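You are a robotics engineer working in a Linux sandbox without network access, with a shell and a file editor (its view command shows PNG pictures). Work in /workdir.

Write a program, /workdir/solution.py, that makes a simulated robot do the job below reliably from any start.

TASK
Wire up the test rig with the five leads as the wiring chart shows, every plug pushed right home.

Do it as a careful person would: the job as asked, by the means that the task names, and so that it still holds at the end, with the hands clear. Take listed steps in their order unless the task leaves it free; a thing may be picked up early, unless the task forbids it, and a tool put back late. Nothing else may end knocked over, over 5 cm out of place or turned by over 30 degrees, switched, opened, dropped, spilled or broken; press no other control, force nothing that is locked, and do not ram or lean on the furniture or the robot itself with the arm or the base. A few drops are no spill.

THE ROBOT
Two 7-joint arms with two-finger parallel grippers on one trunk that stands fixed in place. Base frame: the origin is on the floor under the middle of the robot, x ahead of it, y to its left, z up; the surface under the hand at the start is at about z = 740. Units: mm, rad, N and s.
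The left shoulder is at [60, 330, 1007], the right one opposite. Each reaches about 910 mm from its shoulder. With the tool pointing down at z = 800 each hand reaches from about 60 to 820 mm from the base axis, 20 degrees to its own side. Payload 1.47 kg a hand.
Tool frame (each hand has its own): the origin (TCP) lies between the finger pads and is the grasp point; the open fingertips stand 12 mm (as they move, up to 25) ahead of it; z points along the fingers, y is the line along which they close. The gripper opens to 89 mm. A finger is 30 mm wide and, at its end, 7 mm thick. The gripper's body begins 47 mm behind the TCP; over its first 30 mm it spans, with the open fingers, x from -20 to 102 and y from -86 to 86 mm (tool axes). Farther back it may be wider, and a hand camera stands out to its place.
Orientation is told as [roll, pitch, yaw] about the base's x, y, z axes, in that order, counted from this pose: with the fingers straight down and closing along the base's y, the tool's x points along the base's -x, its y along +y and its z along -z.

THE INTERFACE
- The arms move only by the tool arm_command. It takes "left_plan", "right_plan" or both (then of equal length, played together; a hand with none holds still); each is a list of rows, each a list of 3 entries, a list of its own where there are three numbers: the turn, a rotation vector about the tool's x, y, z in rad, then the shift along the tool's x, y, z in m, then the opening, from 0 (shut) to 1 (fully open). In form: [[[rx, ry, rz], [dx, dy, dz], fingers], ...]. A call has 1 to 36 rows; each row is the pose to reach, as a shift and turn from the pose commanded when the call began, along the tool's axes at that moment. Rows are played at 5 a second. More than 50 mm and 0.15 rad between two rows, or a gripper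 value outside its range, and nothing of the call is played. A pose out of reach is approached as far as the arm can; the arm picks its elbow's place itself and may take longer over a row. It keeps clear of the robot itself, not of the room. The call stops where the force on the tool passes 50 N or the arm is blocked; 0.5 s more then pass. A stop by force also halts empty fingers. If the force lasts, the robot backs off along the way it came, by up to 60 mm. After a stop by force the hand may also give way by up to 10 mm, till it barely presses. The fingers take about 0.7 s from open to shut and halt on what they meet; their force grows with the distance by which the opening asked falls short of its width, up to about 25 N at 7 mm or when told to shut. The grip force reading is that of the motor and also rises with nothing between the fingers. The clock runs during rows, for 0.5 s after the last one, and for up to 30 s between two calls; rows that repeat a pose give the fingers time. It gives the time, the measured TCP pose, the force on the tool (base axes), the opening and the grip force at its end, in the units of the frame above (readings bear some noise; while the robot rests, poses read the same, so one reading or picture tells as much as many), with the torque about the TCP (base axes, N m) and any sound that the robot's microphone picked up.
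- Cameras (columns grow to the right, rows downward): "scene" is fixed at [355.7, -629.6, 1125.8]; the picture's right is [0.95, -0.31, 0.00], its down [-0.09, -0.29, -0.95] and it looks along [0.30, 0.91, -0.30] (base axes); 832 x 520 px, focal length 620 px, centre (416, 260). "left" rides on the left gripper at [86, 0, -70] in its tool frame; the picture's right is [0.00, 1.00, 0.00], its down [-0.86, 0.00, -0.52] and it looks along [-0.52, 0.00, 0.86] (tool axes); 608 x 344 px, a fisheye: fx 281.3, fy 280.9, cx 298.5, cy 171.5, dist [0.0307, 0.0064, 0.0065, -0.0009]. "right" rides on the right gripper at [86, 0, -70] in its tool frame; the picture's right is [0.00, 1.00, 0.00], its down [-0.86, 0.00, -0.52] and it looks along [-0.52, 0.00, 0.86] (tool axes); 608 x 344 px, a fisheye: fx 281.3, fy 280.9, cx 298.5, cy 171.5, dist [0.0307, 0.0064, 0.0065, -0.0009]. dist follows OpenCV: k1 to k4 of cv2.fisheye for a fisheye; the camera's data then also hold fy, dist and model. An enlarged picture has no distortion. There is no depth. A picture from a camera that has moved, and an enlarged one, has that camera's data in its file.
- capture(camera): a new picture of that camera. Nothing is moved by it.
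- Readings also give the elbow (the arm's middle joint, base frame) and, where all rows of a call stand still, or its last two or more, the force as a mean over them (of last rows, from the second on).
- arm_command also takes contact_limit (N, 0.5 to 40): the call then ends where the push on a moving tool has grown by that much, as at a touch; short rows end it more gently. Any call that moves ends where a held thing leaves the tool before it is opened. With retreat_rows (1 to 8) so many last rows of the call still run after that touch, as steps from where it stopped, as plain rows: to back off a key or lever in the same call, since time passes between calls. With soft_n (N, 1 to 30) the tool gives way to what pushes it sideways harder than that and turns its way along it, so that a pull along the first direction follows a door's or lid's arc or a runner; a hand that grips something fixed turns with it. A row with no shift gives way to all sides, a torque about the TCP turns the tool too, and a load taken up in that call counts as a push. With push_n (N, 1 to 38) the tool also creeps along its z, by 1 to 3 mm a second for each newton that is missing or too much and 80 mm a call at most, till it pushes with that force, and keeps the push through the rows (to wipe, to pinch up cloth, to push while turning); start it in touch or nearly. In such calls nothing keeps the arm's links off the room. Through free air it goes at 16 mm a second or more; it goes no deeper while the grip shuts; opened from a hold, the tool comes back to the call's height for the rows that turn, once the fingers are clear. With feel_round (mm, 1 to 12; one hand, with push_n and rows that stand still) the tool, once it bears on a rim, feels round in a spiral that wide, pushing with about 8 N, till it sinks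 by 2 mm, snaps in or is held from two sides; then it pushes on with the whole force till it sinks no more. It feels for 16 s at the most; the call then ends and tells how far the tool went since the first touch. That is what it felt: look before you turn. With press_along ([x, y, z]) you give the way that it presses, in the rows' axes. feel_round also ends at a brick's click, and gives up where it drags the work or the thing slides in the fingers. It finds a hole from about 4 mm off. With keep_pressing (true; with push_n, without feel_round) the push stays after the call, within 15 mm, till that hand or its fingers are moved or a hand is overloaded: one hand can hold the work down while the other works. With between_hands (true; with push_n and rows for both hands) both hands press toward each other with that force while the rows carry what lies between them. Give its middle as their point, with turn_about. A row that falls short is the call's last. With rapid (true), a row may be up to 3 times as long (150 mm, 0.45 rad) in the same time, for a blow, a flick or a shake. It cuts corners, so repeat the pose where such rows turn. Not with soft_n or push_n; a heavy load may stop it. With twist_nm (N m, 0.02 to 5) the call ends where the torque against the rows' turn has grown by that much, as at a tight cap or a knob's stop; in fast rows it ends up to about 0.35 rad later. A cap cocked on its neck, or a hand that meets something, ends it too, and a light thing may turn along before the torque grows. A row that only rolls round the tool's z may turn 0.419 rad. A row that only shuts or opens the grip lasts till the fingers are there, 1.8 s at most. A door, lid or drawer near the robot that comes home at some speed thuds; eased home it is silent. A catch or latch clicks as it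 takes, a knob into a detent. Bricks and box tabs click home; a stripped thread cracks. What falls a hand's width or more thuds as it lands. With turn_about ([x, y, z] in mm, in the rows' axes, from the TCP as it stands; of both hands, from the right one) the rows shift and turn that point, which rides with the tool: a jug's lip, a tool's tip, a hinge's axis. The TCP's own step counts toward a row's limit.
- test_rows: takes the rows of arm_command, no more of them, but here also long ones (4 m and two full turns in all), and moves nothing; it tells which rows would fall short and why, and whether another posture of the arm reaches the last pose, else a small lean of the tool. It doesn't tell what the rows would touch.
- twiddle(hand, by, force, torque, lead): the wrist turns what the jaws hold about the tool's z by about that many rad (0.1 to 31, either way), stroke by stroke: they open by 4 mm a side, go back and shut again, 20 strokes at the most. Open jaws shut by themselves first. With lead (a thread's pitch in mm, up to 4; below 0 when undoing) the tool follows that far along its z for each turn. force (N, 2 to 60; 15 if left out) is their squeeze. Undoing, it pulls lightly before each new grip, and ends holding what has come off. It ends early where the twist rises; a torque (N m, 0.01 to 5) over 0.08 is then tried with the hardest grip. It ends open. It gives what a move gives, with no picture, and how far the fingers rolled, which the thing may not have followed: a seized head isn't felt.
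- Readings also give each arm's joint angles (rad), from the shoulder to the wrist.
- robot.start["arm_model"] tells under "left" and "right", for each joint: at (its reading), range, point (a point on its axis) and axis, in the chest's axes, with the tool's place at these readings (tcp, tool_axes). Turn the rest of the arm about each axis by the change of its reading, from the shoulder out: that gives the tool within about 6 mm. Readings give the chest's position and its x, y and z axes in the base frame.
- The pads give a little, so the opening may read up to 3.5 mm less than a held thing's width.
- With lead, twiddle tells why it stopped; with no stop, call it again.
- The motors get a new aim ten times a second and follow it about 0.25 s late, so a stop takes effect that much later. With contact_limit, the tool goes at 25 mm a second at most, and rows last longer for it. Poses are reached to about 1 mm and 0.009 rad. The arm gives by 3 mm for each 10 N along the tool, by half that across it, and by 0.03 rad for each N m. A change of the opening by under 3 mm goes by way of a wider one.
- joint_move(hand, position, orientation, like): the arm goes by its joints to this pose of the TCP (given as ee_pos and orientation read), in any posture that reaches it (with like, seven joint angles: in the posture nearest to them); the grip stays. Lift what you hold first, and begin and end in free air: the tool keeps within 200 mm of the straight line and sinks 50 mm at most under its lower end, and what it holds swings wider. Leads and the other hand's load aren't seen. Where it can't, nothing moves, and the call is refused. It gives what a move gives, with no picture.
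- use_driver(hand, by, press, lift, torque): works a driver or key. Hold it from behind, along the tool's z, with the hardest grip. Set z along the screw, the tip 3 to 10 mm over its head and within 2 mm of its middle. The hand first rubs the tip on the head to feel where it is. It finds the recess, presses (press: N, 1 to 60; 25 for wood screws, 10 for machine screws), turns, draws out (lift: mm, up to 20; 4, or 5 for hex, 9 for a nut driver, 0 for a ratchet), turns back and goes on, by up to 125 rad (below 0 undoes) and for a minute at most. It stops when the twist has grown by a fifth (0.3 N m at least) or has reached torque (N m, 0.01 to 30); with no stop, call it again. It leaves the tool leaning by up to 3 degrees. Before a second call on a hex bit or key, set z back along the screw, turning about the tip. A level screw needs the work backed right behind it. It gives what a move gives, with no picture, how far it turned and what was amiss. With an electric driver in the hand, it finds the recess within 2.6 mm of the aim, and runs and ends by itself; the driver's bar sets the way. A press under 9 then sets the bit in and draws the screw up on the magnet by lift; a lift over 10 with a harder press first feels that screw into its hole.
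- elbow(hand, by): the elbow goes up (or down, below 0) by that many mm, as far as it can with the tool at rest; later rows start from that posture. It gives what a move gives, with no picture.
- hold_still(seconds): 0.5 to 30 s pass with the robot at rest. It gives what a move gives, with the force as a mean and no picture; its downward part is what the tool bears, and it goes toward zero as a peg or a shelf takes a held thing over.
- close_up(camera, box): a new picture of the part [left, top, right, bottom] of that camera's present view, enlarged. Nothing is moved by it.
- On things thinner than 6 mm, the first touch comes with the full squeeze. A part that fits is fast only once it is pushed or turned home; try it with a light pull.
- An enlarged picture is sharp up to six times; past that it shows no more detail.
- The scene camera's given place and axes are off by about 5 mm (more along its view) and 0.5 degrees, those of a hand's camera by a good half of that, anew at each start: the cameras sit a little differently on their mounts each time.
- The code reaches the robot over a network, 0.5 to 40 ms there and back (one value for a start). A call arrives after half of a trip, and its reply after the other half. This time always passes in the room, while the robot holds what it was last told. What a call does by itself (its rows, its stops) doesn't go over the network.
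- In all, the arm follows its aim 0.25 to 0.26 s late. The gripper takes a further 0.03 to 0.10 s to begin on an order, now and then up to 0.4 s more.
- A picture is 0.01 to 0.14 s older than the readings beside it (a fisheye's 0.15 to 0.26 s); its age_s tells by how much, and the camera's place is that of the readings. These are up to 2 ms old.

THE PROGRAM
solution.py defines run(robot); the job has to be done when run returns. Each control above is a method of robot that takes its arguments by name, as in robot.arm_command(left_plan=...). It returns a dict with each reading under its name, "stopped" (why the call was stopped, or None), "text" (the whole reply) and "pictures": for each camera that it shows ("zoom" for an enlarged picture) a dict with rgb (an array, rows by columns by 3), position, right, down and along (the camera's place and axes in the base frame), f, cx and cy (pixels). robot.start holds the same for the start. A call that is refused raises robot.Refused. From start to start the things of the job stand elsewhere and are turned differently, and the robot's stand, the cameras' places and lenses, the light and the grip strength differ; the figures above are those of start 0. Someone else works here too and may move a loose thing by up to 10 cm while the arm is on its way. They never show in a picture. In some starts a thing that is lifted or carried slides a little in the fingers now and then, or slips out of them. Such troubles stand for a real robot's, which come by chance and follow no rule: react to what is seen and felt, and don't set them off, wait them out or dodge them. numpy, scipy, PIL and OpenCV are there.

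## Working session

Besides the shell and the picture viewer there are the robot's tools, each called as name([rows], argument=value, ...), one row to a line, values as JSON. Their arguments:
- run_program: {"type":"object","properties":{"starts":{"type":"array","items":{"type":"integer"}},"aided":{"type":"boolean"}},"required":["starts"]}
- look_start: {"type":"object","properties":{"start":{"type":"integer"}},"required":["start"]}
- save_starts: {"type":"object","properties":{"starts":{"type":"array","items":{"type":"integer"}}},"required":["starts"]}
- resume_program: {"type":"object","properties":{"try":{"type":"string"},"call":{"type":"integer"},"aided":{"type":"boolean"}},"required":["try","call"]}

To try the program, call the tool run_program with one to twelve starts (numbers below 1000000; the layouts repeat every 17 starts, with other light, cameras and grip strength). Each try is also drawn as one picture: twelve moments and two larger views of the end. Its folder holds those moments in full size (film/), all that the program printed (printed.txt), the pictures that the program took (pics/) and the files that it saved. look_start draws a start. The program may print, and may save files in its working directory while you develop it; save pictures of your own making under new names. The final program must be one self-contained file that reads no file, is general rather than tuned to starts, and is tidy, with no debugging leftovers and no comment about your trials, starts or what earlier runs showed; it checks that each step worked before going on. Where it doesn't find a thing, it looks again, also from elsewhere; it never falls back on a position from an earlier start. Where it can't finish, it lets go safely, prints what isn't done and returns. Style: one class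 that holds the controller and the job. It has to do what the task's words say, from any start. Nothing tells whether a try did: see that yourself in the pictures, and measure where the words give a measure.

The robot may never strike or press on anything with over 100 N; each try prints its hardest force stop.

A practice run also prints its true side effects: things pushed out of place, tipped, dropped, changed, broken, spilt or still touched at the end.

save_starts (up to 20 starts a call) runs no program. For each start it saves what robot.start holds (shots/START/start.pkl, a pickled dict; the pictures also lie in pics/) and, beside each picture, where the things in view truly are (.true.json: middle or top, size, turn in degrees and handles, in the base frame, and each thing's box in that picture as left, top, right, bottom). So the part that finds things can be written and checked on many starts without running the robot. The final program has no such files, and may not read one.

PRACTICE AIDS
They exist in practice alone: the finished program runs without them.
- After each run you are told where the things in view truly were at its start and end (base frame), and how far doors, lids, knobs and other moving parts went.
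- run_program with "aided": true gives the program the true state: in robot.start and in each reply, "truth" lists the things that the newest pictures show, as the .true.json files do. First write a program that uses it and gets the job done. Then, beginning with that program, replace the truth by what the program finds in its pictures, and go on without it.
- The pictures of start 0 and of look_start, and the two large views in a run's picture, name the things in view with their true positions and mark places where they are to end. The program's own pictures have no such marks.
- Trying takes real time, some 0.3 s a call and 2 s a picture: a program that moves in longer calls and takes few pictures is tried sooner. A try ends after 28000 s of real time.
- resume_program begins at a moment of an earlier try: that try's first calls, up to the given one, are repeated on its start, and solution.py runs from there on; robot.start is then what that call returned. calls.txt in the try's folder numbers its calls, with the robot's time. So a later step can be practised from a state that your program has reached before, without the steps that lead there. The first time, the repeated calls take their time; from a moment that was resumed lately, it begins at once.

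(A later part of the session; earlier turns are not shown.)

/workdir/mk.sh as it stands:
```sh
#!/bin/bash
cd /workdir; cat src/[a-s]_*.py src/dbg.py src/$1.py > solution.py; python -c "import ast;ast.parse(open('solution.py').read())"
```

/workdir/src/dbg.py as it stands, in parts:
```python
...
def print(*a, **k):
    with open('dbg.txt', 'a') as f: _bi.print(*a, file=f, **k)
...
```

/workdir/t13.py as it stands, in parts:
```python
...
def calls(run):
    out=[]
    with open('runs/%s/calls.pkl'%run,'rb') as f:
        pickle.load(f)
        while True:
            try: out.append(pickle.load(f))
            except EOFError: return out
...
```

run_program(starts=[2000,2001,2002,2003,2004,2005,2006,2007,2008,2009,2010,2011], aided=false)

```text
start 2000: the program ran to its end; ended at 979 s after 482 calls; force stops 0; side effects: none; picture: runs/035_start2000/film.png
truly, at the start (base frame, mm): red power lead middle [505.0, 478.0, 743.0]; yellow power plug middle [599.0, 473.0, 746.0], turned -113.0 degrees; yellow power plug middle [574.0, 414.0, 746.0], turned -113.0 degrees; red power lead middle [500.0, 2.0, 743.0]; yellow power plug middle [563.0, 71.0, 746.0], turned -62.0 degrees; yellow power plug middle [592.0, 15.0, 746.0], turned -62.0 degrees; black motor lead middle [462.0, 241.0, 743.0]; orange motor plug middle [554.0, 242.0, 746.0], turned -110.0 degrees; orange motor plug middle [532.0, 182.0, 746.0], turned -110.0 degrees; blue signal lead middle [548.0, 160.0, 743.0]; white signal plug middle [633.0, 169.0, 746.0], turned -95.0 degrees; white signal plug middle [628.0, 105.0, 746.0], turned -94.0 degrees; blue signal lead middle [525.0, -80.0, 743.0]; white signal plug middle [617.0, -81.0, 746.0], turned -111.0 degrees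; white signal plug middle [594.0, -141.0, 746.0], turned -111.0 degrees; flight controller middle [518.0, -260.0, 744.0], turned 0.0 degrees
truly, at the end (base frame, mm): red power lead middle [609.0, 409.0, 760.0]; yellow power plug middle [694.0, 461.0, 774.0], turned -90.0 degrees; yellow power plug middle [694.0, 357.0, 774.0], turned -90.0 degrees; red power lead middle [607.0, 284.0, 763.0]; yellow power plug middle [694.0, 315.0, 774.0], turned -90.0 degrees; yellow power plug middle [693.0, 253.0, 774.0], turned -90.0 degrees; black motor lead middle [608.0, 159.0, 765.0]; orange motor plug middle [692.0, 211.0, 774.0], turned -90.0 degrees; orange motor plug middle [691.0, 107.0, 774.0], turned -90.0 degrees; blue signal lead middle [611.0, 116.0, 764.0]; white signal plug middle [692.0, 169.0, 774.0], turned -90.0 degrees; white signal plug middle [691.0, 45.0, 774.0], turned -90.0 degrees; blue signal lead middle [606.0, -70.0, 764.0]; white signal plug middle [692.0, -39.0, 774.0], turned -90.0 degrees; white signal plug middle [692.0, -101.0, 774.0], turned -90.0 degrees; drone camera middle [515.0, -410.0, 751.0], turned 180.0 degrees
All five leads are wired and seen to be home.

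start 2001: the program ran to its end; ended at 903 s after 485 calls; force stops 0; side effects: none; picture: runs/035_start2001/film.png
truly, at the start (base frame, mm): red power lead middle [367.0, 442.0, 743.0]; yellow power plug middle [459.0, 423.0, 746.0], turned -122.0 degrees; yellow power plug middle [425.0, 368.0, 746.0], turned -122.0 degrees; red power lead middle [387.0, 81.0, 743.0]; yellow power plug middle [481.0, 83.0, 746.0], turned -108.0 degrees; yellow power plug middle [460.0, 23.0, 746.0], turned -108.0 degrees; black motor lead middle [397.0, 318.0, 743.0]; orange motor plug middle [483.0, 359.0, 746.0], turned -93.0 degrees; orange motor plug middle [480.0, 295.0, 746.0], turned -93.0 degrees; blue signal lead middle [504.0, 92.0, 743.0]; white signal plug middle [567.0, 87.0, 746.0], turned -89.0 degrees; white signal plug middle [568.0, 23.0, 746.0], turned -89.0 degrees; blue signal lead middle [421.0, -10.0, 743.0]; white signal plug middle [509.0, -34.0, 746.0], turned -125.0 degrees; white signal plug middle [472.0, -86.0, 746.0], turned -125.0 degrees; wiring chart middle [813.0, 53.0, 873.0], turned -94.0 degrees
truly, at the end (base frame, mm): red power lead middle [509.0, 409.0, 762.0]; yellow power plug middle [593.0, 461.0, 774.0], turned -90.0 degrees; yellow power plug middle [593.0, 357.0, 774.0], turned -90.0 degrees; red power lead middle [507.0, 285.0, 760.0]; yellow power plug middle [593.0, 315.0, 774.0], turned -90.0 degrees; yellow power plug middle [593.0, 253.0, 774.0], turned -90.0 degrees; black motor lead middle [510.0, 149.0, 765.0]; orange motor plug middle [592.0, 211.0, 774.0], turned -90.0 degrees; orange motor plug middle [591.0, 107.0, 774.0], turned -90.0 degrees; blue signal lead middle [522.0,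 127.0, 759.0]; white signal plug middle [592.0, 169.0, 774.0], turned -90.0 degrees; white signal plug middle [592.0, 45.0, 774.0], turned -90.0 degrees; blue signal lead middle [506.0, -70.0, 765.0]; white signal plug middle [592.0, -39.0, 774.0], turned -90.0 degrees; white signal plug middle [592.0, -101.0, 774.0], turned -90.0 degrees; drone camera middle [415.0, -410.0, 751.0], turned -180.0 degrees
All five leads are wired and seen to be home.

start 2002: the program ran to its end; ended at 697 s after 379 calls; force stops 0; side effects: none; picture: runs/035_start2002/film.png
truly, at the start (base frame, mm): red power lead middle [462.0, 353.0, 743.0]; yellow power plug middle [543.0, 400.0, 746.0], turned -80.0 degrees; yellow power plug middle [554.0, 337.0, 746.0], turned -80.0 degrees; red power lead middle [493.0, -15.0, 743.0]; yellow power plug middle [577.0, 19.0, 746.0], turned -83.0 degrees; yellow power plug middle [585.0, -44.0, 746.0], turned -83.0 degrees; black motor lead middle [509.0, 281.0, 743.0]; orange motor plug middle [601.0, 287.0, 746.0], turned -107.0 degrees; orange motor plug middle [583.0, 226.0, 746.0], turned -107.0 degrees; blue signal lead middle [492.0, 147.0, 743.0]; white signal plug middle [584.0, 145.0, 746.0], turned -112.0 degrees; white signal plug middle [560.0, 85.0, 746.0], turned -112.0 degrees; blue signal lead middle [432.0, -124.0, 743.0]; white signal plug middle [495.0, -57.0, 746.0], turned -64.0 degrees; white signal plug middle [523.0, -115.0, 746.0], turned -63.0 degrees; flight controller middle [468.0, -310.0, 744.0], turned 0.0 degrees
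truly, at the end (base frame, mm): red power lead middle [558.0, 359.0, 764.0]; yellow power plug middle [644.0, 411.0, 774.0], turned -90.0 degrees; yellow power plug middle [644.0, 307.0, 774.0], turned -90.0 degrees; red power lead middle [557.0, 242.0, 764.0]; yellow power plug middle [644.0, 265.0, 774.0], turned -90.0 degrees; yellow power plug middle [644.0, 203.0, 774.0], turned -90.0 degrees; black motor lead middle [558.0, 109.0, 765.0]; orange motor plug middle [641.0, 161.0, 774.0], turned -90.0 degrees; orange motor plug middle [642.0, 57.0, 774.0], turned -90.0 degrees; blue signal lead middle [560.0, 57.0, 763.0]; white signal plug middle [642.0, 119.0, 774.0], turned -90.0 degrees; white signal plug middle [642.0, -5.0, 774.0], turned -90.0 degrees; blue signal lead middle [556.0, -120.0, 764.0]; white signal plug middle [642.0, -89.0, 774.0], turned -90.0 degrees; white signal plug middle [641.0, -151.0, 774.0], turned -90.0 degrees; drone camera middle [465.0, -460.0, 751.0], turned 180.0 degrees
All five leads are wired and seen to be home.

start 2003: the program ran to its end; ended at 880 s after 492 calls; force stops 0; side effects: none; picture: runs/035_start2003/film.png
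truly, at the start (base frame, mm): red power lead middle [357.0, 393.0, 743.0]; yellow power plug middle [439.0, 437.0, 746.0], turned -82.0 degrees; yellow power plug middle [448.0, 373.0, 746.0], turned -82.0 degrees; red power lead middle [363.0, 55.0, 743.0]; yellow power plug middle [451.0, 86.0, 746.0], turned -91.0 degrees; yellow power plug middle [450.0, 22.0, 746.0], turned -91.0 degrees; black motor lead middle [335.0, 317.0, 743.0]; orange motor plug middle [426.0, 302.0, 746.0], turned -120.0 degrees; orange motor plug middle [394.0, 246.0, 746.0], turned -120.0 degrees; blue signal lead middle [394.0, 285.0, 751.0]; white signal plug middle [483.0, 291.0, 746.0], turned -107.0 degrees; white signal plug middle [464.0, 230.0, 746.0], turned -107.0 degrees; blue signal lead middle [406.0, -126.0, 743.0]; white signal plug middle [482.0, -74.0, 746.0], turned -76.0 degrees; white signal plug middle [497.0, -137.0, 746.0], turned -76.0 degrees; propeller duct middle [480.0, -253.0, 753.0], turned -90.0 degrees
truly, at the end (base frame, mm): red power lead middle [458.0, 409.0, 763.0]; yellow power plug middle [543.0, 461.0, 774.0], turned -90.0 degrees; yellow power plug middle [543.0, 357.0, 774.0], turned -90.0 degrees; red power lead middle [457.0, 284.0, 761.0]; yellow power plug middle [544.0, 315.0, 774.0], turned -90.0 degrees; yellow power plug middle [544.0, 253.0, 774.0], turned -90.0 degrees; black motor lead middle [458.0, 158.0, 768.0]; orange motor plug middle [542.0, 211.0, 774.0], turned -90.0 degrees; orange motor plug middle [542.0, 107.0, 774.0], turned -90.0 degrees; blue signal lead middle [461.0, 107.0, 771.0]; white signal plug middle [542.0, 169.0, 774.0], turned -90.0 degrees; white signal plug middle [542.0, 45.0, 774.0], turned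 -90.0 degrees; blue signal lead middle [456.0, -70.0, 764.0]; white signal plug middle [541.0, -39.0, 774.0], turned -90.0 degrees; white signal plug middle [541.0, -101.0, 774.0], turned -90.0 degrees; drone camera middle [365.0, -410.0, 751.0], turned 180.0 degrees
All five leads are wired and seen to be home.

start 2004: the program ran to its end; ended at 765 s after 411 calls; force stops 0; side effects: none; picture: runs/035_start2004/film.png
truly, at the start (base frame, mm): red power lead middle [423.0, 398.0, 743.0]; yellow power plug middle [506.0, 441.0, 746.0], turned -82.0 degrees; yellow power plug middle [515.0, 378.0, 746.0], turned -82.0 degrees; red power lead middle [371.0, 140.0, 743.0]; yellow power plug middle [452.0, 187.0, 747.0], turned -80.0 degrees; yellow power plug middle [464.0, 124.0, 746.0], turned -80.0 degrees; black motor lead middle [458.0, 307.0, 743.0]; orange motor plug middle [543.0, 341.0, 746.0], turned -89.0 degrees; orange motor plug middle [545.0, 277.0, 746.0], turned -89.0 degrees; blue signal lead middle [454.0, 171.0, 743.0]; white signal plug middle [529.0, 224.0, 746.0], turned -75.0 degrees; white signal plug middle [545.0, 162.0, 746.0], turned -75.0 degrees; blue signal lead middle [415.0, -106.0, 743.0]; white signal plug middle [476.0, -38.0, 746.0], turned -63.0 degrees; white signal plug middle [506.0, -94.0, 746.0], turned -62.0 degrees; flight controller middle [418.0, -260.0, 744.0], turned 0.0 degrees
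truly, at the end (base frame, mm): red power lead middle [508.0, 409.0, 764.0]; yellow power plug middle [594.0, 461.0, 774.0], turned -90.0 degrees; yellow power plug middle [594.0, 357.0, 774.0], turned -90.0 degrees; red power lead middle [507.0, 284.0, 760.0]; yellow power plug middle [594.0, 315.0, 774.0], turned -90.0 degrees; yellow power plug middle [594.0, 253.0, 774.0], turned -90.0 degrees; black motor lead middle [508.0, 159.0, 765.0]; orange motor plug middle [592.0, 211.0, 774.0], turned -90.0 degrees; orange motor plug middle [592.0, 107.0, 774.0], turned -90.0 degrees; blue signal lead middle [510.0, 107.0, 764.0]; white signal plug middle [592.0, 169.0, 774.0], turned -90.0 degrees; white signal plug middle [592.0, 45.0, 774.0], turned -90.0 degrees; blue signal lead middle [506.0, -70.0, 764.0]; white signal plug middle [592.0, -39.0, 774.0], turned -90.0 degrees; white signal plug middle [591.0, -101.0, 774.0], turned -90.0 degrees; drone camera middle [415.0, -410.0, 751.0], turned 180.0 degrees
All five leads are wired and seen to be home.

start 2005: the program ran to its end; ended at 760 s after 403 calls; force stops 0; side effects: none; picture: runs/035_start2005/film.png
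truly, at the start (base frame, mm): red power lead middle [445.0, 391.0, 743.0]; yellow power plug middle [539.0, 399.0, 746.0], turned -105.0 degrees; yellow power plug middle [522.0, 337.0, 746.0], turned -105.0 degrees; red power lead middle [399.0, 69.0, 743.0]; yellow power plug middle [476.0, 123.0, 747.0], turned -75.0 degrees; yellow power plug middle [492.0, 60.0, 747.0], turned -74.0 degrees; black motor lead middle [437.0, 240.0, 743.0]; orange motor plug middle [520.0, 280.0, 746.0], turned -84.0 degrees; orange motor plug middle [526.0, 217.0, 746.0], turned -84.0 degrees; blue signal lead middle [462.0, 133.0, 743.0]; white signal plug middle [541.0, 172.0, 746.0], turned -92.0 degrees; white signal plug middle [539.0, 108.0, 746.0], turned -92.0 degrees; blue signal lead middle [441.0, 10.0, 744.0]; white signal plug middle [532.0, 2.0, 746.0], turned -116.0 degrees; white signal plug middle [505.0, -56.0, 746.0], turned -115.0 degrees; flight controller middle [468.0, -310.0, 744.0], turned 0.0 degrees
truly, at the end (base frame, mm): red power lead middle [558.0, 359.0, 764.0]; yellow power plug middle [644.0, 411.0, 774.0], turned -90.0 degrees; yellow power plug middle [644.0, 307.0, 774.0], turned -90.0 degrees; red power lead middle [558.0, 233.0, 760.0]; yellow power plug middle [644.0, 265.0, 774.0], turned -90.0 degrees; yellow power plug middle [644.0, 203.0, 774.0], turned -90.0 degrees; black motor lead middle [558.0, 108.0, 766.0]; orange motor plug middle [641.0, 161.0, 774.0], turned -90.0 degrees; orange motor plug middle [641.0, 57.0, 774.0], turned -90.0 degrees; blue signal lead middle [566.0, 48.0, 765.0]; white signal plug middle [642.0, 119.0, 774.0], turned -90.0 degrees; white signal plug middle [641.0, -5.0, 774.0], turned -90.0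 degrees; blue signal lead middle [555.0, -119.0, 769.0]; white signal plug middle [641.0, -89.0, 775.0], turned -90.0 degrees; white signal plug middle [641.0, -151.0, 774.0], turned -90.0 degrees; drone camera middle [465.0, -460.0, 751.0], turned 180.0 degrees
Trouble: the left arm fell short
All five leads are wired and seen to be home.

start 2006: the program ran to its end; ended at 845 s after 450 calls; force stops 0; side effects: none; picture: runs/035_start2006/film.png
truly, at the start (base frame, mm): red power lead middle [555.0, 410.0, 743.0]; yellow power plug middle [639.0, 451.0, 746.0], turned -84.0 degrees; yellow power plug middle [646.0, 387.0, 746.0], turned -84.0 degrees; red power lead middle [528.0, 8.0, 743.0]; yellow power plug middle [594.0, 74.0, 746.0], turned -65.0 degrees; yellow power plug middle [621.0, 16.0, 746.0], turned -65.0 degrees; black motor lead middle [558.0, 320.0, 743.0]; orange motor plug middle [645.0, 349.0, 746.0], turned -92.0 degrees; orange motor plug middle [643.0, 285.0, 746.0], turned -92.0 degrees; blue signal lead middle [558.0, 205.0, 743.0]; white signal plug middle [648.0, 186.0, 746.0], turned -122.0 degrees; white signal plug middle [614.0, 132.0, 746.0], turned -122.0 degrees; blue signal lead middle [566.0, -148.0, 743.0]; white signal plug middle [640.0, -93.0, 746.0], turned -73.0 degrees; white signal plug middle [658.0, -154.0, 746.0], turned -73.0 degrees
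truly, at the end (base frame, mm): red power lead middle [608.0, 409.0, 764.0]; yellow power plug middle [694.0, 461.0, 774.0], turned -90.0 degrees; yellow power plug middle [694.0, 357.0, 774.0], turned -90.0 degrees; red power lead middle [607.0, 283.0, 760.0]; yellow power plug middle [694.0, 315.0, 774.0], turned -90.0 degrees; yellow power plug middle [693.0, 253.0, 774.0], turned -90.0 degrees; black motor lead middle [608.0, 159.0, 764.0]; orange motor plug middle [691.0, 211.0, 774.0], turned -90.0 degrees; orange motor plug middle [691.0, 107.0, 774.0], turned -90.0 degrees; blue signal lead middle [610.0, 107.0, 763.0]; white signal plug middle [692.0, 169.0, 774.0], turned -90.0 degrees; white signal plug middle [692.0, 45.0, 774.0], turned -90.0 degrees; blue signal lead middle [606.0, -70.0, 764.0]; white signal plug middle [692.0, -39.0, 774.0], turned -90.0 degrees; white signal plug middle [691.0, -101.0, 774.0], turned -90.0 degrees; drone camera middle [515.0, -410.0, 751.0], turned 180.0 degrees
All five leads are wired and seen to be home.

start 2007: the program ran to its end; ended at 853 s after 464 calls; force stops 0; side effects: none; picture: runs/035_start2007/film.png
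truly, at the start (base frame, mm): red power lead middle [471.0, 366.0, 743.0]; yellow power plug middle [534.0, 435.0, 746.0], turned -62.0 degrees; yellow power plug middle [564.0, 378.0, 746.0], turned -62.0 degrees; red power lead middle [484.0, -26.0, 743.0]; yellow power plug middle [546.0, 44.0, 746.0], turned -62.0 degrees; yellow power plug middle [577.0, -12.0, 746.0], turned -61.0 degrees; black motor lead middle [480.0, 252.0, 743.0]; orange motor plug middle [559.0, 299.0, 746.0], turned -80.0 degrees; orange motor plug middle [570.0, 236.0, 746.0], turned -80.0 degrees; blue signal lead middle [455.0, 106.0, 743.0]; white signal plug middle [513.0, 177.0, 746.0], turned -60.0 degrees; white signal plug middle [546.0, 122.0, 746.0], turned -60.0 degrees; blue signal lead middle [459.0, -174.0, 743.0]; white signal plug middle [528.0, -114.0, 746.0], turned -69.0 degrees; white signal plug middle [551.0, -174.0, 746.0], turned -69.0 degrees; flight controller middle [468.0, -310.0, 744.0], turned 0.0 degrees
truly, at the end (base frame, mm): red power lead middle [558.0, 359.0, 763.0]; yellow power plug middle [644.0, 411.0, 774.0], turned -90.0 degrees; yellow power plug middle [644.0, 307.0, 774.0], turned -90.0 degrees; red power lead middle [556.0, 234.0, 764.0]; yellow power plug middle [644.0, 265.0, 774.0], turned -90.0 degrees; yellow power plug middle [644.0, 203.0, 774.0], turned -90.0 degrees; black motor lead middle [558.0, 109.0, 763.0]; orange motor plug middle [642.0, 161.0, 774.0], turned -90.0 degrees; orange motor plug middle [641.0, 57.0, 774.0], turned -90.0 degrees; blue signal lead middle [560.0, 57.0, 766.0]; white signal plug middle [642.0, 119.0, 774.0], turned -90.0 degrees; white signal plug middle [642.0, -5.0, 774.0], turned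 -90.0 degrees; blue signal lead middle [556.0, -120.0, 764.0]; white signal plug middle [641.0, -89.0, 774.0], turned -90.0 degrees; white signal plug middle [641.0, -151.0, 774.0], turned -90.0 degrees; drone camera middle [465.0, -460.0, 751.0], turned 180.0 degrees
Trouble: the power plug sits badly in the fingers
All five leads are wired and seen to be home.

start 2008: the program ran to its end; ended at 658 s after 369 calls; force stops 0; side effects: none; picture: runs/035_start2008/film.png
truly, at the start (base frame, mm): red power lead middle [566.0, 449.0, 743.0]; yellow power plug middle [660.0, 454.0, 746.0], turned -107.0 degrees; yellow power plug middle [641.0, 393.0, 746.0], turned -107.0 degrees; red power lead middle [521.0, 8.0, 743.0]; yellow power plug middle [613.0, 20.0, 746.0], turned -102.0 degrees; yellow power plug middle [600.0, -42.0, 746.0], turned -103.0 degrees; black motor lead middle [503.0, 214.0, 743.0]; orange motor plug middle [574.0, 272.0, 746.0], turned -71.0 degrees; orange motor plug middle [595.0, 212.0, 746.0], turned -71.0 degrees; blue signal lead middle [528.0, 90.0, 743.0]; white signal plug middle [614.0, 127.0, 746.0], turned -86.0 degrees; white signal plug middle [613.0, 67.0, 746.0], turned -83.0 degrees; blue signal lead middle [558.0, -157.0, 743.0]; white signal plug middle [644.0, -123.0, 746.0], turned -89.0 degrees; white signal plug middle [645.0, -187.0, 746.0], turned -89.0 degrees; flight controller middle [518.0, -310.0, 744.0], turned 0.0 degrees
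truly, at the end (base frame, mm): red power lead middle [608.0, 359.0, 764.0]; yellow power plug middle [694.0, 411.0, 774.0], turned -90.0 degrees; yellow power plug middle [694.0, 307.0, 774.0], turned -90.0 degrees; red power lead middle [607.0, 234.0, 760.0]; yellow power plug middle [693.0, 265.0, 774.0], turned -90.0 degrees; yellow power plug middle [693.0, 203.0, 774.0], turned -90.0 degrees; black motor lead middle [608.0, 109.0, 766.0]; orange motor plug middle [692.0, 161.0, 774.0], turned -90.0 degrees; orange motor plug middle [691.0, 57.0, 774.0], turned -90.0 degrees; blue signal lead middle [610.0, 57.0, 764.0]; white signal plug middle [692.0, 119.0, 774.0], turned -90.0 degrees; white signal plug middle [691.0, -5.0, 774.0], turned -90.0 degrees; blue signal lead middle [606.0, -120.0, 764.0]; white signal plug middle [692.0, -89.0, 774.0], turned -90.0 degrees; white signal plug middle [692.0, -151.0, 774.0], turned -90.0 degrees; drone camera middle [515.0, -460.0, 751.0], turned -180.0 degrees
All five leads are wired and seen to be home.

start 2009: the program ran to its end; ended at 886 s after 450 calls; force stops 0; side effects: none; picture: runs/035_start2009/film.png
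truly, at the start (base frame, mm): red power lead middle [449.0, 461.0, 743.0]; yellow power plug middle [541.0, 477.0, 746.0], turned -100.0 degrees; yellow power plug middle [530.0, 414.0, 746.0], turned -100.0 degrees; red power lead middle [469.0, 6.0, 745.0]; yellow power plug middle [541.0, 68.0, 746.0], turned -71.0 degrees; yellow power plug middle [561.0, 7.0, 746.0], turned -71.0 degrees; black motor lead middle [499.0, 315.0, 743.0]; orange motor plug middle [591.0, 315.0, 746.0], turned -111.0 degrees; orange motor plug middle [568.0, 255.0, 746.0], turned -111.0 degrees; blue signal lead middle [519.0, 204.0, 743.0]; white signal plug middle [610.0, 198.0, 746.0], turned -114.0 degrees; white signal plug middle [584.0, 140.0, 746.0], turned -114.0 degrees; blue signal lead middle [429.0, -58.0, 743.0]; white signal plug middle [503.0, -4.0, 746.0], turned -74.0 degrees; white signal plug middle [521.0, -66.0, 746.0], turned -74.0 degrees; flight controller middle [468.0, -260.0, 744.0], turned 0.0 degrees
truly, at the end (base frame, mm): red power lead middle [559.0, 409.0, 759.0]; yellow power plug middle [644.0, 461.0, 774.0], turned -90.0 degrees; yellow power plug middle [644.0, 357.0, 774.0], turned -90.0 degrees; red power lead middle [558.0, 279.0, 760.0]; yellow power plug middle [644.0, 315.0, 774.0], turned -90.0 degrees; yellow power plug middle [643.0, 253.0, 774.0], turned -90.0 degrees; black motor lead middle [558.0, 159.0, 765.0]; orange motor plug middle [641.0, 211.0, 774.0], turned -90.0 degrees; orange motor plug middle [642.0, 107.0, 774.0], turned -90.0 degrees; blue signal lead middle [560.0, 107.0, 764.0]; white signal plug middle [642.0, 169.0, 774.0], turned -90.0 degrees; white signal plug middle [642.0, 45.0, 774.0], turned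 -90.0 degrees; blue signal lead middle [557.0, -70.0, 763.0]; white signal plug middle [641.0, -39.0, 774.0], turned -90.0 degrees; white signal plug middle [641.0, -101.0, 774.0], turned -90.0 degrees; drone camera middle [465.0, -410.0, 751.0], turned 180.0 degrees
Trouble: the left arm was stopped: stopped in row 8 (left hand): the held thing left the tool; the commanded pose is now the measured one
All five leads are wired and seen to be home.

start 2010: the program ran to its end; ended at 691 s after 372 calls; force stops 0; side effects: none; picture: runs/035_start2010/film.png
truly, at the start (base frame, mm): red power lead middle [371.0, 320.0, 743.0]; yellow power plug middle [446.0, 377.0, 746.0], turned -73.0 degrees; yellow power plug middle [465.0, 316.0, 746.0], turned -73.0 degrees; red power lead middle [448.0, -1.0, 743.0]; yellow power plug middle [540.0, 17.0, 746.0], turned -99.0 degrees; yellow power plug middle [530.0, -46.0, 746.0], turned -99.0 degrees; black motor lead middle [413.0, 201.0, 743.0]; orange motor plug middle [477.0, 266.0, 746.0], turned -65.0 degrees; orange motor plug middle [504.0, 208.0, 746.0], turned -65.0 degrees; blue signal lead middle [441.0, 119.0, 743.0]; white signal plug middle [523.0, 159.0, 746.0], turned -85.0 degrees; white signal plug middle [529.0, 95.0, 746.0], turned -85.0 degrees; blue signal lead middle [360.0, -95.0, 743.0]; white signal plug middle [450.0, -79.0, 746.0], turned -100.0 degrees; white signal plug middle [439.0, -142.0, 746.0], turned -100.0 degrees
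truly, at the end (base frame, mm): red power lead middle [509.0, 359.0, 760.0]; yellow power plug middle [594.0, 411.0, 774.0], turned -90.0 degrees; yellow power plug middle [594.0, 307.0, 774.0], turned -90.0 degrees; red power lead middle [506.0, 234.0, 764.0]; yellow power plug middle [594.0, 265.0, 774.0], turned -90.0 degrees; yellow power plug middle [594.0, 203.0, 774.0], turned -90.0 degrees; black motor lead middle [508.0, 109.0, 766.0]; orange motor plug middle [592.0, 161.0, 774.0], turned -90.0 degrees; orange motor plug middle [592.0, 57.0, 774.0], turned -90.0 degrees; blue signal lead middle [510.0, 57.0, 764.0]; white signal plug middle [592.0, 119.0, 774.0], turned -90.0 degrees; white signal plug middle [592.0, -5.0, 774.0], turned -90.0 degrees; blue signal lead middle [506.0, -120.0, 765.0]; white signal plug middle [591.0, -89.0, 774.0], turned -90.0 degrees; white signal plug middle [591.0, -151.0, 774.0], turned -90.0 degrees; drone camera middle [415.0, -460.0, 751.0], turned 180.0 degrees
All five leads are wired and seen to be home.

start 2011: the program ran to its end; ended at 806 s after 419 calls; force stops 0; side effects: none; picture: runs/035_start2011/film.png
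truly, at the start (base frame, mm): red power lead middle [371.0, 327.0, 744.0]; yellow power plug middle [456.0, 367.0, 746.0], turned -85.0 degrees; yellow power plug middle [461.0, 302.0, 747.0], turned -85.0 degrees; red power lead middle [470.0, 83.0, 748.0]; yellow power plug middle [562.0, 105.0, 746.0], turned -104.0 degrees; yellow power plug middle [547.0, 43.0, 747.0], turned -103.0 degrees; black motor lead middle [454.0, 310.0, 743.0]; orange motor plug middle [541.0, 339.0, 746.0], turned -92.0 degrees; orange motor plug middle [539.0, 275.0, 746.0], turned -92.0 degrees; blue signal lead middle [394.0, 165.0, 743.0]; white signal plug middle [476.0, 206.0, 746.0], turned -84.0 degrees; white signal plug middle [483.0, 142.0, 746.0], turned -84.0 degrees; blue signal lead middle [383.0, 65.0, 743.0]; white signal plug middle [474.0, 56.0, 746.0], turned -116.0 degrees; white signal plug middle [446.0, -2.0, 746.0], turned -116.0 degrees; propeller duct middle [530.0, -253.0, 753.0], turned -90.0 degrees
truly, at the end (base frame, mm): red power lead middle [508.0, 409.0, 764.0]; yellow power plug middle [594.0, 461.0, 774.0], turned -90.0 degrees; yellow power plug middle [594.0, 357.0, 774.0], turned -90.0 degrees; red power lead middle [509.0, 273.0, 772.0]; yellow power plug middle [593.0, 315.0, 774.0], turned -90.0 degrees; yellow power plug middle [594.0, 253.0, 774.0], turned -90.0 degrees; black motor lead middle [508.0, 159.0, 762.0]; orange motor plug middle [591.0, 211.0, 774.0], turned -90.0 degrees; orange motor plug middle [591.0, 107.0, 774.0], turned -90.0 degrees; blue signal lead middle [506.0, -70.0, 764.0]; white signal plug middle [592.0, -39.0, 774.0], turned -90.0 degrees; white signal plug middle [592.0, -101.0, 774.0], turned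 -90.0 degrees; blue signal lead middle [510.0, 107.0, 765.0]; white signal plug middle [591.0, 169.0, 774.0], turned -90.0 degrees; white signal plug middle [592.0, 45.0, 774.0], turned -90.0 degrees; drone camera middle [415.0, -410.0, 751.0], turned -180.0 degrees
Trouble: the right arm fell short
All five leads are wired and seen to be home.
```

```bash
cd /workdir; grep -h "leant" runs/028_start300/dbg.txt | cut -c1-200; for s in 2005 2011 2009; do echo "== $s"; python - $s <<'EOF'
import sys
L=[l.split() for l in open('/workdir/runs/035_start%s/calls.txt'%sys.argv[1])]
out=''
for l in L:
    k=l[3]
    out+= '.' if k=='arm_command' else ('Z' if k=='close_up' else ' J%s@%d '%(l[0],float(l[1])))
print(out)
EOF
done
```

```text
      > 4.3 2 joint_move ['the left forearm leant on something, up to 20 N', 'stopped (left hand): the arm was blocked; the commanded pose is now the measured one']
      > 5.5 3 joint_move ['the left forearm leant on something, up to 27 N', 'stopped (left hand): the arm was blocked; the commanded pose is now the measured one']
      > 6.5 4 joint_move ['the left forearm leant on something, up to 24 N', 'stopped (left hand): the arm was blocked; the commanded pose is now the measured one']
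      > 8.0 5 joint_move ['the left forearm leant on something, up to 32 N', 'stopped (left hand): the arm was blocked; the commanded pose is now the measured one']
      > 9.1 6 joint_move ['the left forearm leant on something, up to 21 N', 'stopped (left hand): the arm was blocked; the commanded pose is now the measured one']
      > 10.2 7 joint_move ['the left forearm leant on something, up to 14 N', 'stopped (left hand): the arm was blocked; the commanded pose is now the measured one']
      > 11.5 8 joint_move ['the left forearm leant on something, up to 23 N', 'stopped (left hand): the arm was blocked; the commanded pose is now the measured one']
      > 15.2 9 joint_move ['the left forearm leant on something, up to 5 N']
== 2005
.. J3@9 .Z.Z.. J10@27 .Z... J16@42 .Z..Z..Z... J28@60 .Z.Z..Z..Z..Z..Z...Z.Z. J52@106 .Z. J56@126 .. J59@132 ..Z......Z..........Z...Z.Z. J88@183 .Z..Z......Z.......Z..Z.Z..Z..........Z.......Z..Z.Z.Z. J144@303 ..Z.............Z.Z. J165@359 .Z. J169@371 ..Z......Z.........Z..Z.Z..Z......Z........Z..Z.Z.Z..Z......Z.......Z..Z.Z. J245@498  J246@500 ..Z..........Z..........Z..Z.Z. J278@564 .Z. J282@580 ..Z.......Z.......Z..Z.Z..Z......Z.......Z..Z..Z......Z.........Z...Z...Z...Z...Z.... J368@698 .. J371@710 ..Z...Z...Z...Z.. J389@739 .. J392@745 ..Z...Z...
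== 2011
.. J3@10 .Z.Z.. J10@26 .Z... J16@41 .Z..Z..Z... J28@58 .Z.Z..Z..Z..Z..Z...Z.Z. J52@103 .Z. J56@125 ..Z...........Z.......Z..Z.Z.Z..Z........Z........Z..Z. J112@236 ..Z..........Z........Z..Z.Z. J142@301 ... J146@308 ..Z.Z. J153@330 .Z. J157@349 .. J160@354 ..Z......Z.......Z... J182@392 .Z. J186@411 ..Z..........Z.Z..Z......Z.......Z..Z.Z.Z..Z......Z.......Z..Z.Z. J252@529 ..Z...........Z.......Z..Z.Z. J282@591 ..Z......Z.........Z..Z.Z..Z..........Z.......Z..Z.Z. J336@687 ..Z......Z........Z...Z...Z...Z...Z...Z...Z...Z... J387@755 ..Z.Z..........Z.. J406@787 .. J409@792 ..Z...Z...
== 2009
.. J3@11 .Z.Z.. J10@28 .Z... J16@43 .Z..Z..Z... J28@60 .Z.Z..Z..Z..Z..Z...Z.Z. J52@104 .Z..Z........ J66@137 ..Z.Z. J73@158 .Z..Z..............Z.Z. J97@221 .Z..Z......Z.......Z.Z........... J131@284 ..Z..Z.Z..Z......Z.......Z..Z.Z. J164@350 ..Z......Z........Z... J187@387 .Z.Z. J193@404 .Z. J197@423 ..Z......Z.......Z..Z.Z..Z..........Z.......Z... J246@517 .Z.Z. J252@536 .Z. J256@552 ..Z......Z.......Z..Z.Z..Z..........Z.......Z..Z..Z.......Z.......Z..Z. J328@674 ..Z..........Z.......Z.Z.......... J363@737 .. J366@742 ..Z... J373@760 .Z.. J378@771 ..Z......Z.......Z... J400@807 ..Z...Z...Z...Z...Z...Z...Z... J431@849 ..Z.. J437@866 .. J440@872 ..Z...Z...
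```

```bash
cd /workdir; ./mk.sh t_run; cd tmp && python -c "import runpy; print(runpy.run_path('../solution.py')['run'])"
```

```text
<function run at 0x7f1cb071d8a0>
```

run_program(starts=[2005,2011,2009], aided=true)

```text
start 2005: the program ran to its end; ended at 798 s after 418 calls; force stops 0; side effects: none; picture: runs/036_start2005/film.png
truly, at the start (base frame, mm): red power lead middle [445.0, 391.0, 743.0]; yellow power plug middle [539.0, 399.0, 746.0], turned -105.0 degrees; yellow power plug middle [522.0, 337.0, 746.0], turned -105.0 degrees; red power lead middle [399.0, 69.0, 743.0]; yellow power plug middle [476.0, 123.0, 747.0], turned -75.0 degrees; yellow power plug middle [492.0, 60.0, 747.0], turned -74.0 degrees; black motor lead middle [437.0, 240.0, 743.0]; orange motor plug middle [520.0, 280.0, 746.0], turned -84.0 degrees; orange motor plug middle [526.0, 217.0, 746.0], turned -84.0 degrees; blue signal lead middle [462.0, 133.0, 743.0]; white signal plug middle [541.0, 172.0, 746.0], turned -92.0 degrees; white signal plug middle [539.0, 108.0, 746.0], turned -92.0 degrees; blue signal lead middle [441.0, 10.0, 744.0]; white signal plug middle [532.0, 2.0, 746.0], turned -116.0 degrees; white signal plug middle [505.0, -56.0, 746.0], turned -115.0 degrees; flight controller middle [468.0, -310.0, 744.0], turned 0.0 degrees
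truly, at the end (base frame, mm): red power lead middle [558.0, 359.0, 764.0]; yellow power plug middle [644.0, 411.0, 774.0], turned -90.0 degrees; yellow power plug middle [644.0, 307.0, 774.0], turned -90.0 degrees; red power lead middle [557.0, 233.0, 761.0]; yellow power plug middle [644.0, 265.0, 774.0], turned -90.0 degrees; yellow power plug middle [644.0, 203.0, 774.0], turned -90.0 degrees; black motor lead middle [558.0, 108.0, 766.0]; orange motor plug middle [642.0, 161.0, 774.0], turned -90.0 degrees; orange motor plug middle [641.0, 57.0, 774.0], turned -90.0 degrees; blue signal lead middle [566.0, 48.0, 765.0]; white signal plug middle [642.0, 119.0, 774.0], turned -90.0 degrees; white signal plug middle [642.0, -5.0, 774.0], turned -90.0 degrees; blue signal lead middle [555.0, -120.0, 770.0]; white signal plug middle [641.0, -89.0, 775.0], turned -90.0 degrees; white signal plug middle [641.0, -151.0, 774.0], turned -90.0 degrees; drone camera middle [465.0, -460.0, 751.0], turned 180.0 degrees
wired 10 looks 87

start 2011: the program ran to its end; ended at 751 s after 394 calls; force stops 0; side effects: none; picture: runs/036_start2011/film.png
truly, at the start (base frame, mm): red power lead middle [371.0, 327.0, 744.0]; yellow power plug middle [456.0, 367.0, 746.0], turned -85.0 degrees; yellow power plug middle [461.0, 302.0, 747.0], turned -85.0 degrees; red power lead middle [470.0, 83.0, 748.0]; yellow power plug middle [562.0, 105.0, 746.0], turned -104.0 degrees; yellow power plug middle [547.0, 43.0, 747.0], turned -103.0 degrees; black motor lead middle [454.0, 310.0, 743.0]; orange motor plug middle [541.0, 339.0, 746.0], turned -92.0 degrees; orange motor plug middle [539.0, 275.0, 746.0], turned -92.0 degrees; blue signal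 lead middle [394.0, 165.0, 743.0]; white signal plug middle [476.0, 206.0, 746.0], turned -84.0 degrees; white signal plug middle [483.0, 142.0, 746.0], turned -84.0 degrees; blue signal lead middle [383.0, 65.0, 743.0]; white signal plug middle [474.0, 56.0, 746.0], turned -116.0 degrees; white signal plug middle [446.0, -2.0, 746.0], turned -116.0 degrees; propeller duct middle [530.0, -253.0, 753.0], turned -90.0 degrees
truly, at the end (base frame, mm): red power lead middle [508.0, 409.0, 764.0]; yellow power plug middle [593.0, 461.0, 774.0], turned -90.0 degrees; yellow power plug middle [594.0, 357.0, 774.0], turned -90.0 degrees; red power lead middle [509.0, 273.0, 773.0]; yellow power plug middle [594.0, 315.0, 774.0], turned -90.0 degrees; yellow power plug middle [594.0, 253.0, 774.0], turned -90.0 degrees; black motor lead middle [508.0, 159.0, 763.0]; orange motor plug middle [591.0, 211.0, 774.0], turned -90.0 degrees; orange motor plug middle [591.0, 107.0, 774.0], turned -90.0 degrees; blue signal lead middle [506.0, -70.0, 764.0]; white signal plug middle [591.0, -39.0, 774.0], turned -90.0 degrees; white signal plug middle [592.0, -101.0, 774.0], turned -90.0 degrees; blue signal lead middle [510.0, 107.0, 766.0]; white signal plug middle [591.0, 169.0, 774.0], turned -90.0 degrees; white signal plug middle [592.0, 45.0, 774.0], turned -90.0 degrees; drone camera middle [415.0, -410.0, 751.0], turned -180.0 degrees
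wired 10 looks 76

start 2009: the program ran to its end; ended at 849 s after 438 calls; force stops 0; side effects: none; picture: runs/036_start2009/film.png
truly, at the start (base frame, mm): red power lead middle [449.0, 461.0, 743.0]; yellow power plug middle [541.0, 477.0, 746.0], turned -100.0 degrees; yellow power plug middle [530.0, 414.0, 746.0], turned -100.0 degrees; red power lead middle [469.0, 6.0, 745.0]; yellow power plug middle [541.0, 68.0, 746.0], turned -71.0 degrees; yellow power plug middle [561.0, 7.0, 746.0], turned -71.0 degrees; black motor lead middle [499.0, 315.0, 743.0]; orange motor plug middle [591.0, 315.0, 746.0], turned -111.0 degrees; orange motor plug middle [568.0, 255.0, 746.0], turned -111.0 degrees; blue signal lead middle [519.0, 204.0, 743.0]; white signal plug middle [610.0, 198.0, 746.0], turned -114.0 degrees; white signal plug middle [584.0, 140.0, 746.0], turned -114.0 degrees; blue signal lead middle [429.0, -58.0, 743.0]; white signal plug middle [503.0, -4.0, 746.0], turned -74.0 degrees; white signal plug middle [521.0, -66.0, 746.0], turned -74.0 degrees; flight controller middle [468.0, -260.0, 744.0], turned 0.0 degrees
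truly, at the end (base frame, mm): red power lead middle [559.0, 409.0, 760.0]; yellow power plug middle [644.0, 461.0, 774.0], turned -90.0 degrees; yellow power plug middle [644.0, 357.0, 774.0], turned -90.0 degrees; red power lead middle [557.0, 280.0, 765.0]; yellow power plug middle [644.0, 315.0, 774.0], turned -90.0 degrees; yellow power plug middle [644.0, 253.0, 774.0], turned -90.0 degrees; black motor lead middle [558.0, 159.0, 766.0]; orange motor plug middle [641.0, 211.0, 774.0], turned -90.0 degrees; orange motor plug middle [642.0, 107.0, 774.0], turned -90.0 degrees; blue signal lead middle [560.0, 107.0, 764.0]; white signal plug middle [642.0, 169.0, 774.0], turned -90.0 degrees; white signal plug middle [642.0, 45.0, 774.0], turned -90.0 degrees; blue signal lead middle [556.0, -70.0, 764.0]; white signal plug middle [641.0, -39.0, 774.0], turned -90.0 degrees; white signal plug middle [642.0, -101.0, 774.0], turned -90.0 degrees; drone camera middle [465.0, -410.0, 751.0], turned 180.0 degrees
wired 10 looks 82
```

```bash
cd /workdir; cp old/final_v8.py solution.py; cmp solution.py runs/035_start2000/solution.py && echo restored; for d in runs/036_*; do echo "== $d"; grep -A1 "   short" $d/dbg.txt | cut -c1-200; grep "Trouble\|leant\|thud\|pop\|left the tool" $d/dbg.txt | cut -c1-170; done; sed -n 236,247p runs/035_start2005/calls.txt | tr '\n' ';'; echo; sed -n 138,147p runs/035_start2011/calls.txt | tr '\n' ';'; echo;  sed -n 56,67p runs/035_start2009/calls.txt | tr '\n' ';'
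```

```text
restored
== runs/036_start2005
== runs/036_start2009
Trouble: the motor plug sits badly in the fingers
== runs/036_start2011
236 475.5 s arm_command;237 477.4 s arm_command;238 477.5 s close_up;239 478.2 s arm_command;240 481.2 s arm_command;241 481.2 s close_up;242 485.4 s arm_command;243 485.4 s close_up;244 491.5 s arm_command;245 498.8 s joint_move;246 500.0 s joint_move;247 501.7 s arm_command;
138 281.6 s close_up;139 286.7 s arm_command;140 286.8 s close_up;141 294.2 s arm_command;142 301.4 s joint_move;143 302.6 s arm_command;144 305.6 s arm_command;145 307.0 s arm_command;146 308.2 s joint_move;147 310.4 s arm_command;
56 118.6 s arm_command;57 118.6 s close_up;58 119.4 s arm_command;59 121.9 s arm_command;60 123.2 s arm_command;61 124.1 s arm_command;62 126.1 s arm_command;63 127.5 s arm_command;64 128.4 s arm_command;65 130.9 s arm_command;66 137.8 s joint_move;67 139.1 s arm_command;
```

```bash
cd /workdir; cat > solution.py <<'EOF'
def run(robot):
    print(robot.start["text"])
EOF
echo ok
```

```text
ok
```

resume_program(try="035_start2005", call=244, aided=true)

```text
start 2005: the program ran to its end; ended at 492 s after 0 calls; force stops 0; side effects: none; picture: runs/037_start2005/film.png
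truly, at the start (base frame, mm): red power lead middle [445.0, 391.0, 743.0]; yellow power plug middle [539.0, 399.0, 746.0], turned -105.0 degrees; yellow power plug middle [522.0, 337.0, 746.0], turned -105.0 degrees; red power lead middle [399.0, 69.0, 743.0]; yellow power plug middle [476.0, 123.0, 747.0], turned -75.0 degrees; yellow power plug middle [492.0, 60.0, 747.0], turned -74.0 degrees; black motor lead middle [437.0, 240.0, 743.0]; orange motor plug middle [520.0, 280.0, 746.0], turned -84.0 degrees; orange motor plug middle [526.0, 217.0, 746.0], turned -84.0 degrees; blue signal lead middle [462.0, 133.0, 743.0]; white signal plug middle [541.0, 172.0, 746.0], turned -92.0 degrees; white signal plug middle [539.0, 108.0, 746.0], turned -92.0 degrees; blue signal lead middle [441.0, 10.0, 744.0]; white signal plug middle [532.0, 2.0, 746.0], turned -116.0 degrees; white signal plug middle [505.0, -56.0, 746.0], turned -115.0 degrees; flight controller middle [468.0, -310.0, 744.0], turned 0.0 degrees
truly, at the end (base frame, mm): red power lead middle [438.0, 390.0, 743.0]; yellow power plug middle [525.0, 397.0, 746.0], turned -110.0 degrees; yellow power plug middle [521.0, 337.0, 746.0], turned -106.0 degrees; red power lead middle [485.0, 354.0, 748.0]; yellow power plug middle [568.0, 400.0, 748.0], turned -92.0 degrees; yellow power plug middle [574.0, 323.0, 746.0], turned -78.0 degrees; black motor lead middle [558.0, 108.0, 766.0]; orange motor plug middle [641.0, 161.0, 774.0], turned -90.0 degrees; orange motor plug middle [641.0, 57.0, 774.0], turned -90.0 degrees; blue signal lead middle [566.0, 48.0, 765.0]; white signal plug middle [642.0, 119.0, 774.0], turned -90.0 degrees; white signal plug middle [641.0, -5.0, 774.0], turned -90.0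 degrees; blue signal lead middle [555.0, -119.0, 769.0]; white signal plug middle [641.0, -89.0, 775.0], turned -90.0 degrees; white signal plug middle [641.0, -151.0, 774.0], turned -90.0 degrees; drone camera middle [465.0, -460.0, 751.0], turned 180.0 degrees
t: 491.5
left_ee_pos: [450.8, 233.4, 1028.8]
left_orientation: [0.002, 0.096, -0.004]
left_force: [-0.2, 0.1, 0.1]
left_mean force: [-0.19, 0.42, 0.16]
left_torque: [0.0, 0.01, -0.02]
left_opening: 88.7
left_gripper_force: 0.0
left_joint angles: [-0.075, -0.187, 0.281, 2.037, 0.07, 1.379, -2.964]
left_elbow: [54.0, 315.4, 1302.5]
right_ee_pos: [403.5, -398.8, 1079.8]
right_orientation: [0.002, 0.0, 0.002]
right_force: [0.2, -0.5, -0.3]
right_mean force: [-0.03, 0.18, -0.19]
right_torque: [0.03, 0.0, -0.05]
right_opening: 25.8
right_gripper_force: 0.1
right_joint angles: [0.552, -0.536, -0.56, 2.126, -0.274, 1.485, -3.063]
right_elbow: [-21.6, -414.5, 1283.7]
left joints allow a turn about the tool's z of: [0.0, -6.283]
chest position: [-0.1, -0.0, 1007.0]
chest axes: [[1.0, 0.0, 0.0], [0.0, 1.0, 0.0], [0.0, 0.0, 1.0]]
```

resume_program(try="035_start2011", call=141, aided=true)

```text
start 2011: the program ran to its end; ended at 294 s after 0 calls; force stops 0; side effects: none; picture: runs/038_start2011/film.png
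truly, at the start (base frame, mm): red power lead middle [371.0, 327.0, 744.0]; yellow power plug middle [456.0, 367.0, 746.0], turned -85.0 degrees; yellow power plug middle [461.0, 302.0, 747.0], turned -85.0 degrees; red power lead middle [470.0, 83.0, 748.0]; yellow power plug middle [562.0, 105.0, 746.0], turned -104.0 degrees; yellow power plug middle [547.0, 43.0, 747.0], turned -103.0 degrees; black motor lead middle [454.0, 310.0, 743.0]; orange motor plug middle [541.0, 339.0, 746.0], turned -92.0 degrees; orange motor plug middle [539.0, 275.0, 746.0], turned -92.0 degrees; blue signal lead middle [394.0, 165.0, 743.0]; white signal plug middle [476.0, 206.0, 746.0], turned -84.0 degrees; white signal plug middle [483.0, 142.0, 746.0], turned -84.0 degrees; blue signal lead middle [383.0, 65.0, 743.0]; white signal plug middle [474.0, 56.0, 746.0], turned -116.0 degrees; white signal plug middle [446.0, -2.0, 746.0], turned -116.0 degrees; propeller duct middle [530.0, -253.0, 753.0], turned -90.0 degrees
truly, at the end (base frame, mm): red power lead middle [508.0, 409.0, 764.0]; yellow power plug middle [594.0, 461.0, 774.0], turned -90.0 degrees; yellow power plug middle [594.0, 357.0, 774.0], turned -90.0 degrees; red power lead middle [470.0, 83.0, 748.0]; yellow power plug middle [562.0, 105.0, 746.0], turned -104.0 degrees; yellow power plug middle [547.0, 43.0, 747.0], turned -103.0 degrees; black motor lead middle [453.0, 310.0, 743.0]; orange motor plug middle [541.0, 339.0, 746.0], turned -92.0 degrees; orange motor plug middle [537.0, 275.0, 746.0], turned -91.0 degrees; blue signal lead middle [495.0, -57.0, 753.0]; white signal plug middle [592.0, -39.0, 774.0], turned -90.0 degrees; white signal plug middle [566.0, -100.0, 746.0], turned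 -95.0 degrees; blue signal lead middle [383.0, 65.0, 743.0]; white signal plug middle [474.0, 56.0, 746.0], turned -117.0 degrees; white signal plug middle [446.0, -2.0, 746.0], turned -116.0 degrees; drone camera middle [415.0, -410.0, 751.0], turned -180.0 degrees
t: 294.2
left_ee_pos: [448.9, 230.2, 1027.8]
left_orientation: [0.002, 0.103, 0.0]
left_force: [-0.1, -0.3, -0.1]
left_mean force: [-0.07, -0.02, 0.0]
left_torque: [-0.01, 0.04, 0.01]
left_opening: 89.0
left_gripper_force: 0.0
left_joint angles: [0.086, -0.178, 0.14, 2.039, 0.047, 1.381, -2.93]
left_elbow: [58.6, 323.2, 1306.5]
right_ee_pos: [400.2, -398.8, 1078.9]
right_orientation: [0.0, -0.004, -0.002]
right_force: [0.8, -0.1, -0.9]
right_mean force: [-0.12, -0.12, 0.11]
right_torque: [0.0, -0.04, -0.03]
right_opening: 88.8
right_gripper_force: 0.0
right_joint angles: [0.539, -0.55, -0.55, 2.14, -0.278, 1.484, -3.06]
right_elbow: [-27.8, -412.4, 1279.2]
left joints allow a turn about the tool's z of: [0.175, -6.109]
chest position: [-0.1, 0.1, 1007.0]
chest axes: [[1.0, 0.0, 0.0], [0.0, 1.0, 0.0], [0.0, 0.0, 1.0]]
```

resume_program(try="035_start2009", call=62, aided=true)

```text
start 2009: the program ran to its end; ended at 126 s after 0 calls; force stops 0; side effects: none; picture: runs/039_start2009/film.png
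truly, at the start (base frame, mm): red power lead middle [449.0, 461.0, 743.0]; yellow power plug middle [541.0, 477.0, 746.0], turned -100.0 degrees; yellow power plug middle [530.0, 414.0, 746.0], turned -100.0 degrees; red power lead middle [469.0, 6.0, 745.0]; yellow power plug middle [541.0, 68.0, 746.0], turned -71.0 degrees; yellow power plug middle [561.0, 7.0, 746.0], turned -71.0 degrees; black motor lead middle [499.0, 315.0, 743.0]; orange motor plug middle [591.0, 315.0, 746.0], turned -111.0 degrees; orange motor plug middle [568.0, 255.0, 746.0], turned -111.0 degrees; blue signal lead middle [519.0, 204.0, 743.0]; white signal plug middle [610.0, 198.0, 746.0], turned -114.0 degrees; white signal plug middle [584.0, 140.0, 746.0], turned -114.0 degrees; blue signal lead middle [429.0, -58.0, 743.0]; white signal plug middle [503.0, -4.0, 746.0], turned -74.0 degrees; white signal plug middle [521.0, -66.0, 746.0], turned -74.0 degrees; flight controller middle [468.0, -260.0, 744.0], turned 0.0 degrees
truly, at the end (base frame, mm): red power lead middle [449.0, 461.0, 743.0]; yellow power plug middle [541.0, 477.0, 746.0], turned -100.0 degrees; yellow power plug middle [530.0, 414.0, 746.0], turned -100.0 degrees; red power lead middle [472.0, 8.0, 745.0]; yellow power plug middle [549.0, 65.0, 746.0], turned -75.0 degrees; yellow power plug middle [561.0, 7.0, 746.0], turned -71.0 degrees; black motor lead middle [499.0, 315.0, 743.0]; orange motor plug middle [591.0, 315.0, 746.0], turned -111.0 degrees; orange motor plug middle [568.0, 255.0, 746.0], turned -111.0 degrees; blue signal lead middle [519.0, 204.0, 743.0]; white signal plug middle [610.0, 198.0, 746.0], turned -114.0 degrees; white signal plug middle [584.0, 140.0, 746.0], turned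 -114.0 degrees; blue signal lead middle [429.0, -58.0, 743.0]; white signal plug middle [503.0, -4.0, 746.0], turned -74.0 degrees; white signal plug middle [521.0, -66.0, 746.0], turned -74.0 degrees; propeller duct middle [580.0, -253.0, 753.0], turned -90.0 degrees
t: 126.1
left_ee_pos: [543.1, 53.5, 851.2]
left_orientation: [-0.011, -0.119, 0.246]
left_force: [0.2, -0.8, 1.5]
left_torque: [0.0, 0.02, 0.02]
left_opening: 0.1
left_gripper_force: 22.9
left_joint angles: [0.443, 0.365, 0.106, 1.943, -0.169, 0.75, -2.236]
left_elbow: [196.2, 259.3, 1262.0]
right_ee_pos: [400.0, -399.6, 1080.0]
right_orientation: [0.0, -0.002, 0.002]
right_force: [-0.1, 0.2, -0.7]
right_torque: [-0.02, 0.0, 0.0]
right_opening: 88.6
right_gripper_force: 0.0
right_joint angles: [0.545, -0.548, -0.553, 2.135, -0.279, 1.489, -3.063]
right_elbow: [-26.2, -413.1, 1278.2]
left joints allow a turn about the tool's z of: [0.873, -6.109]
chest position: [-0.2, 0.2, 1007.0]
chest axes: [[1.0, 0.0, 0.0003], [0.0, 1.0, -0.0001], [-0.0003, 0.0001, 1.0]]
stopped in row 8 (left hand): the held thing left the tool; the commanded pose is now the measured one
```

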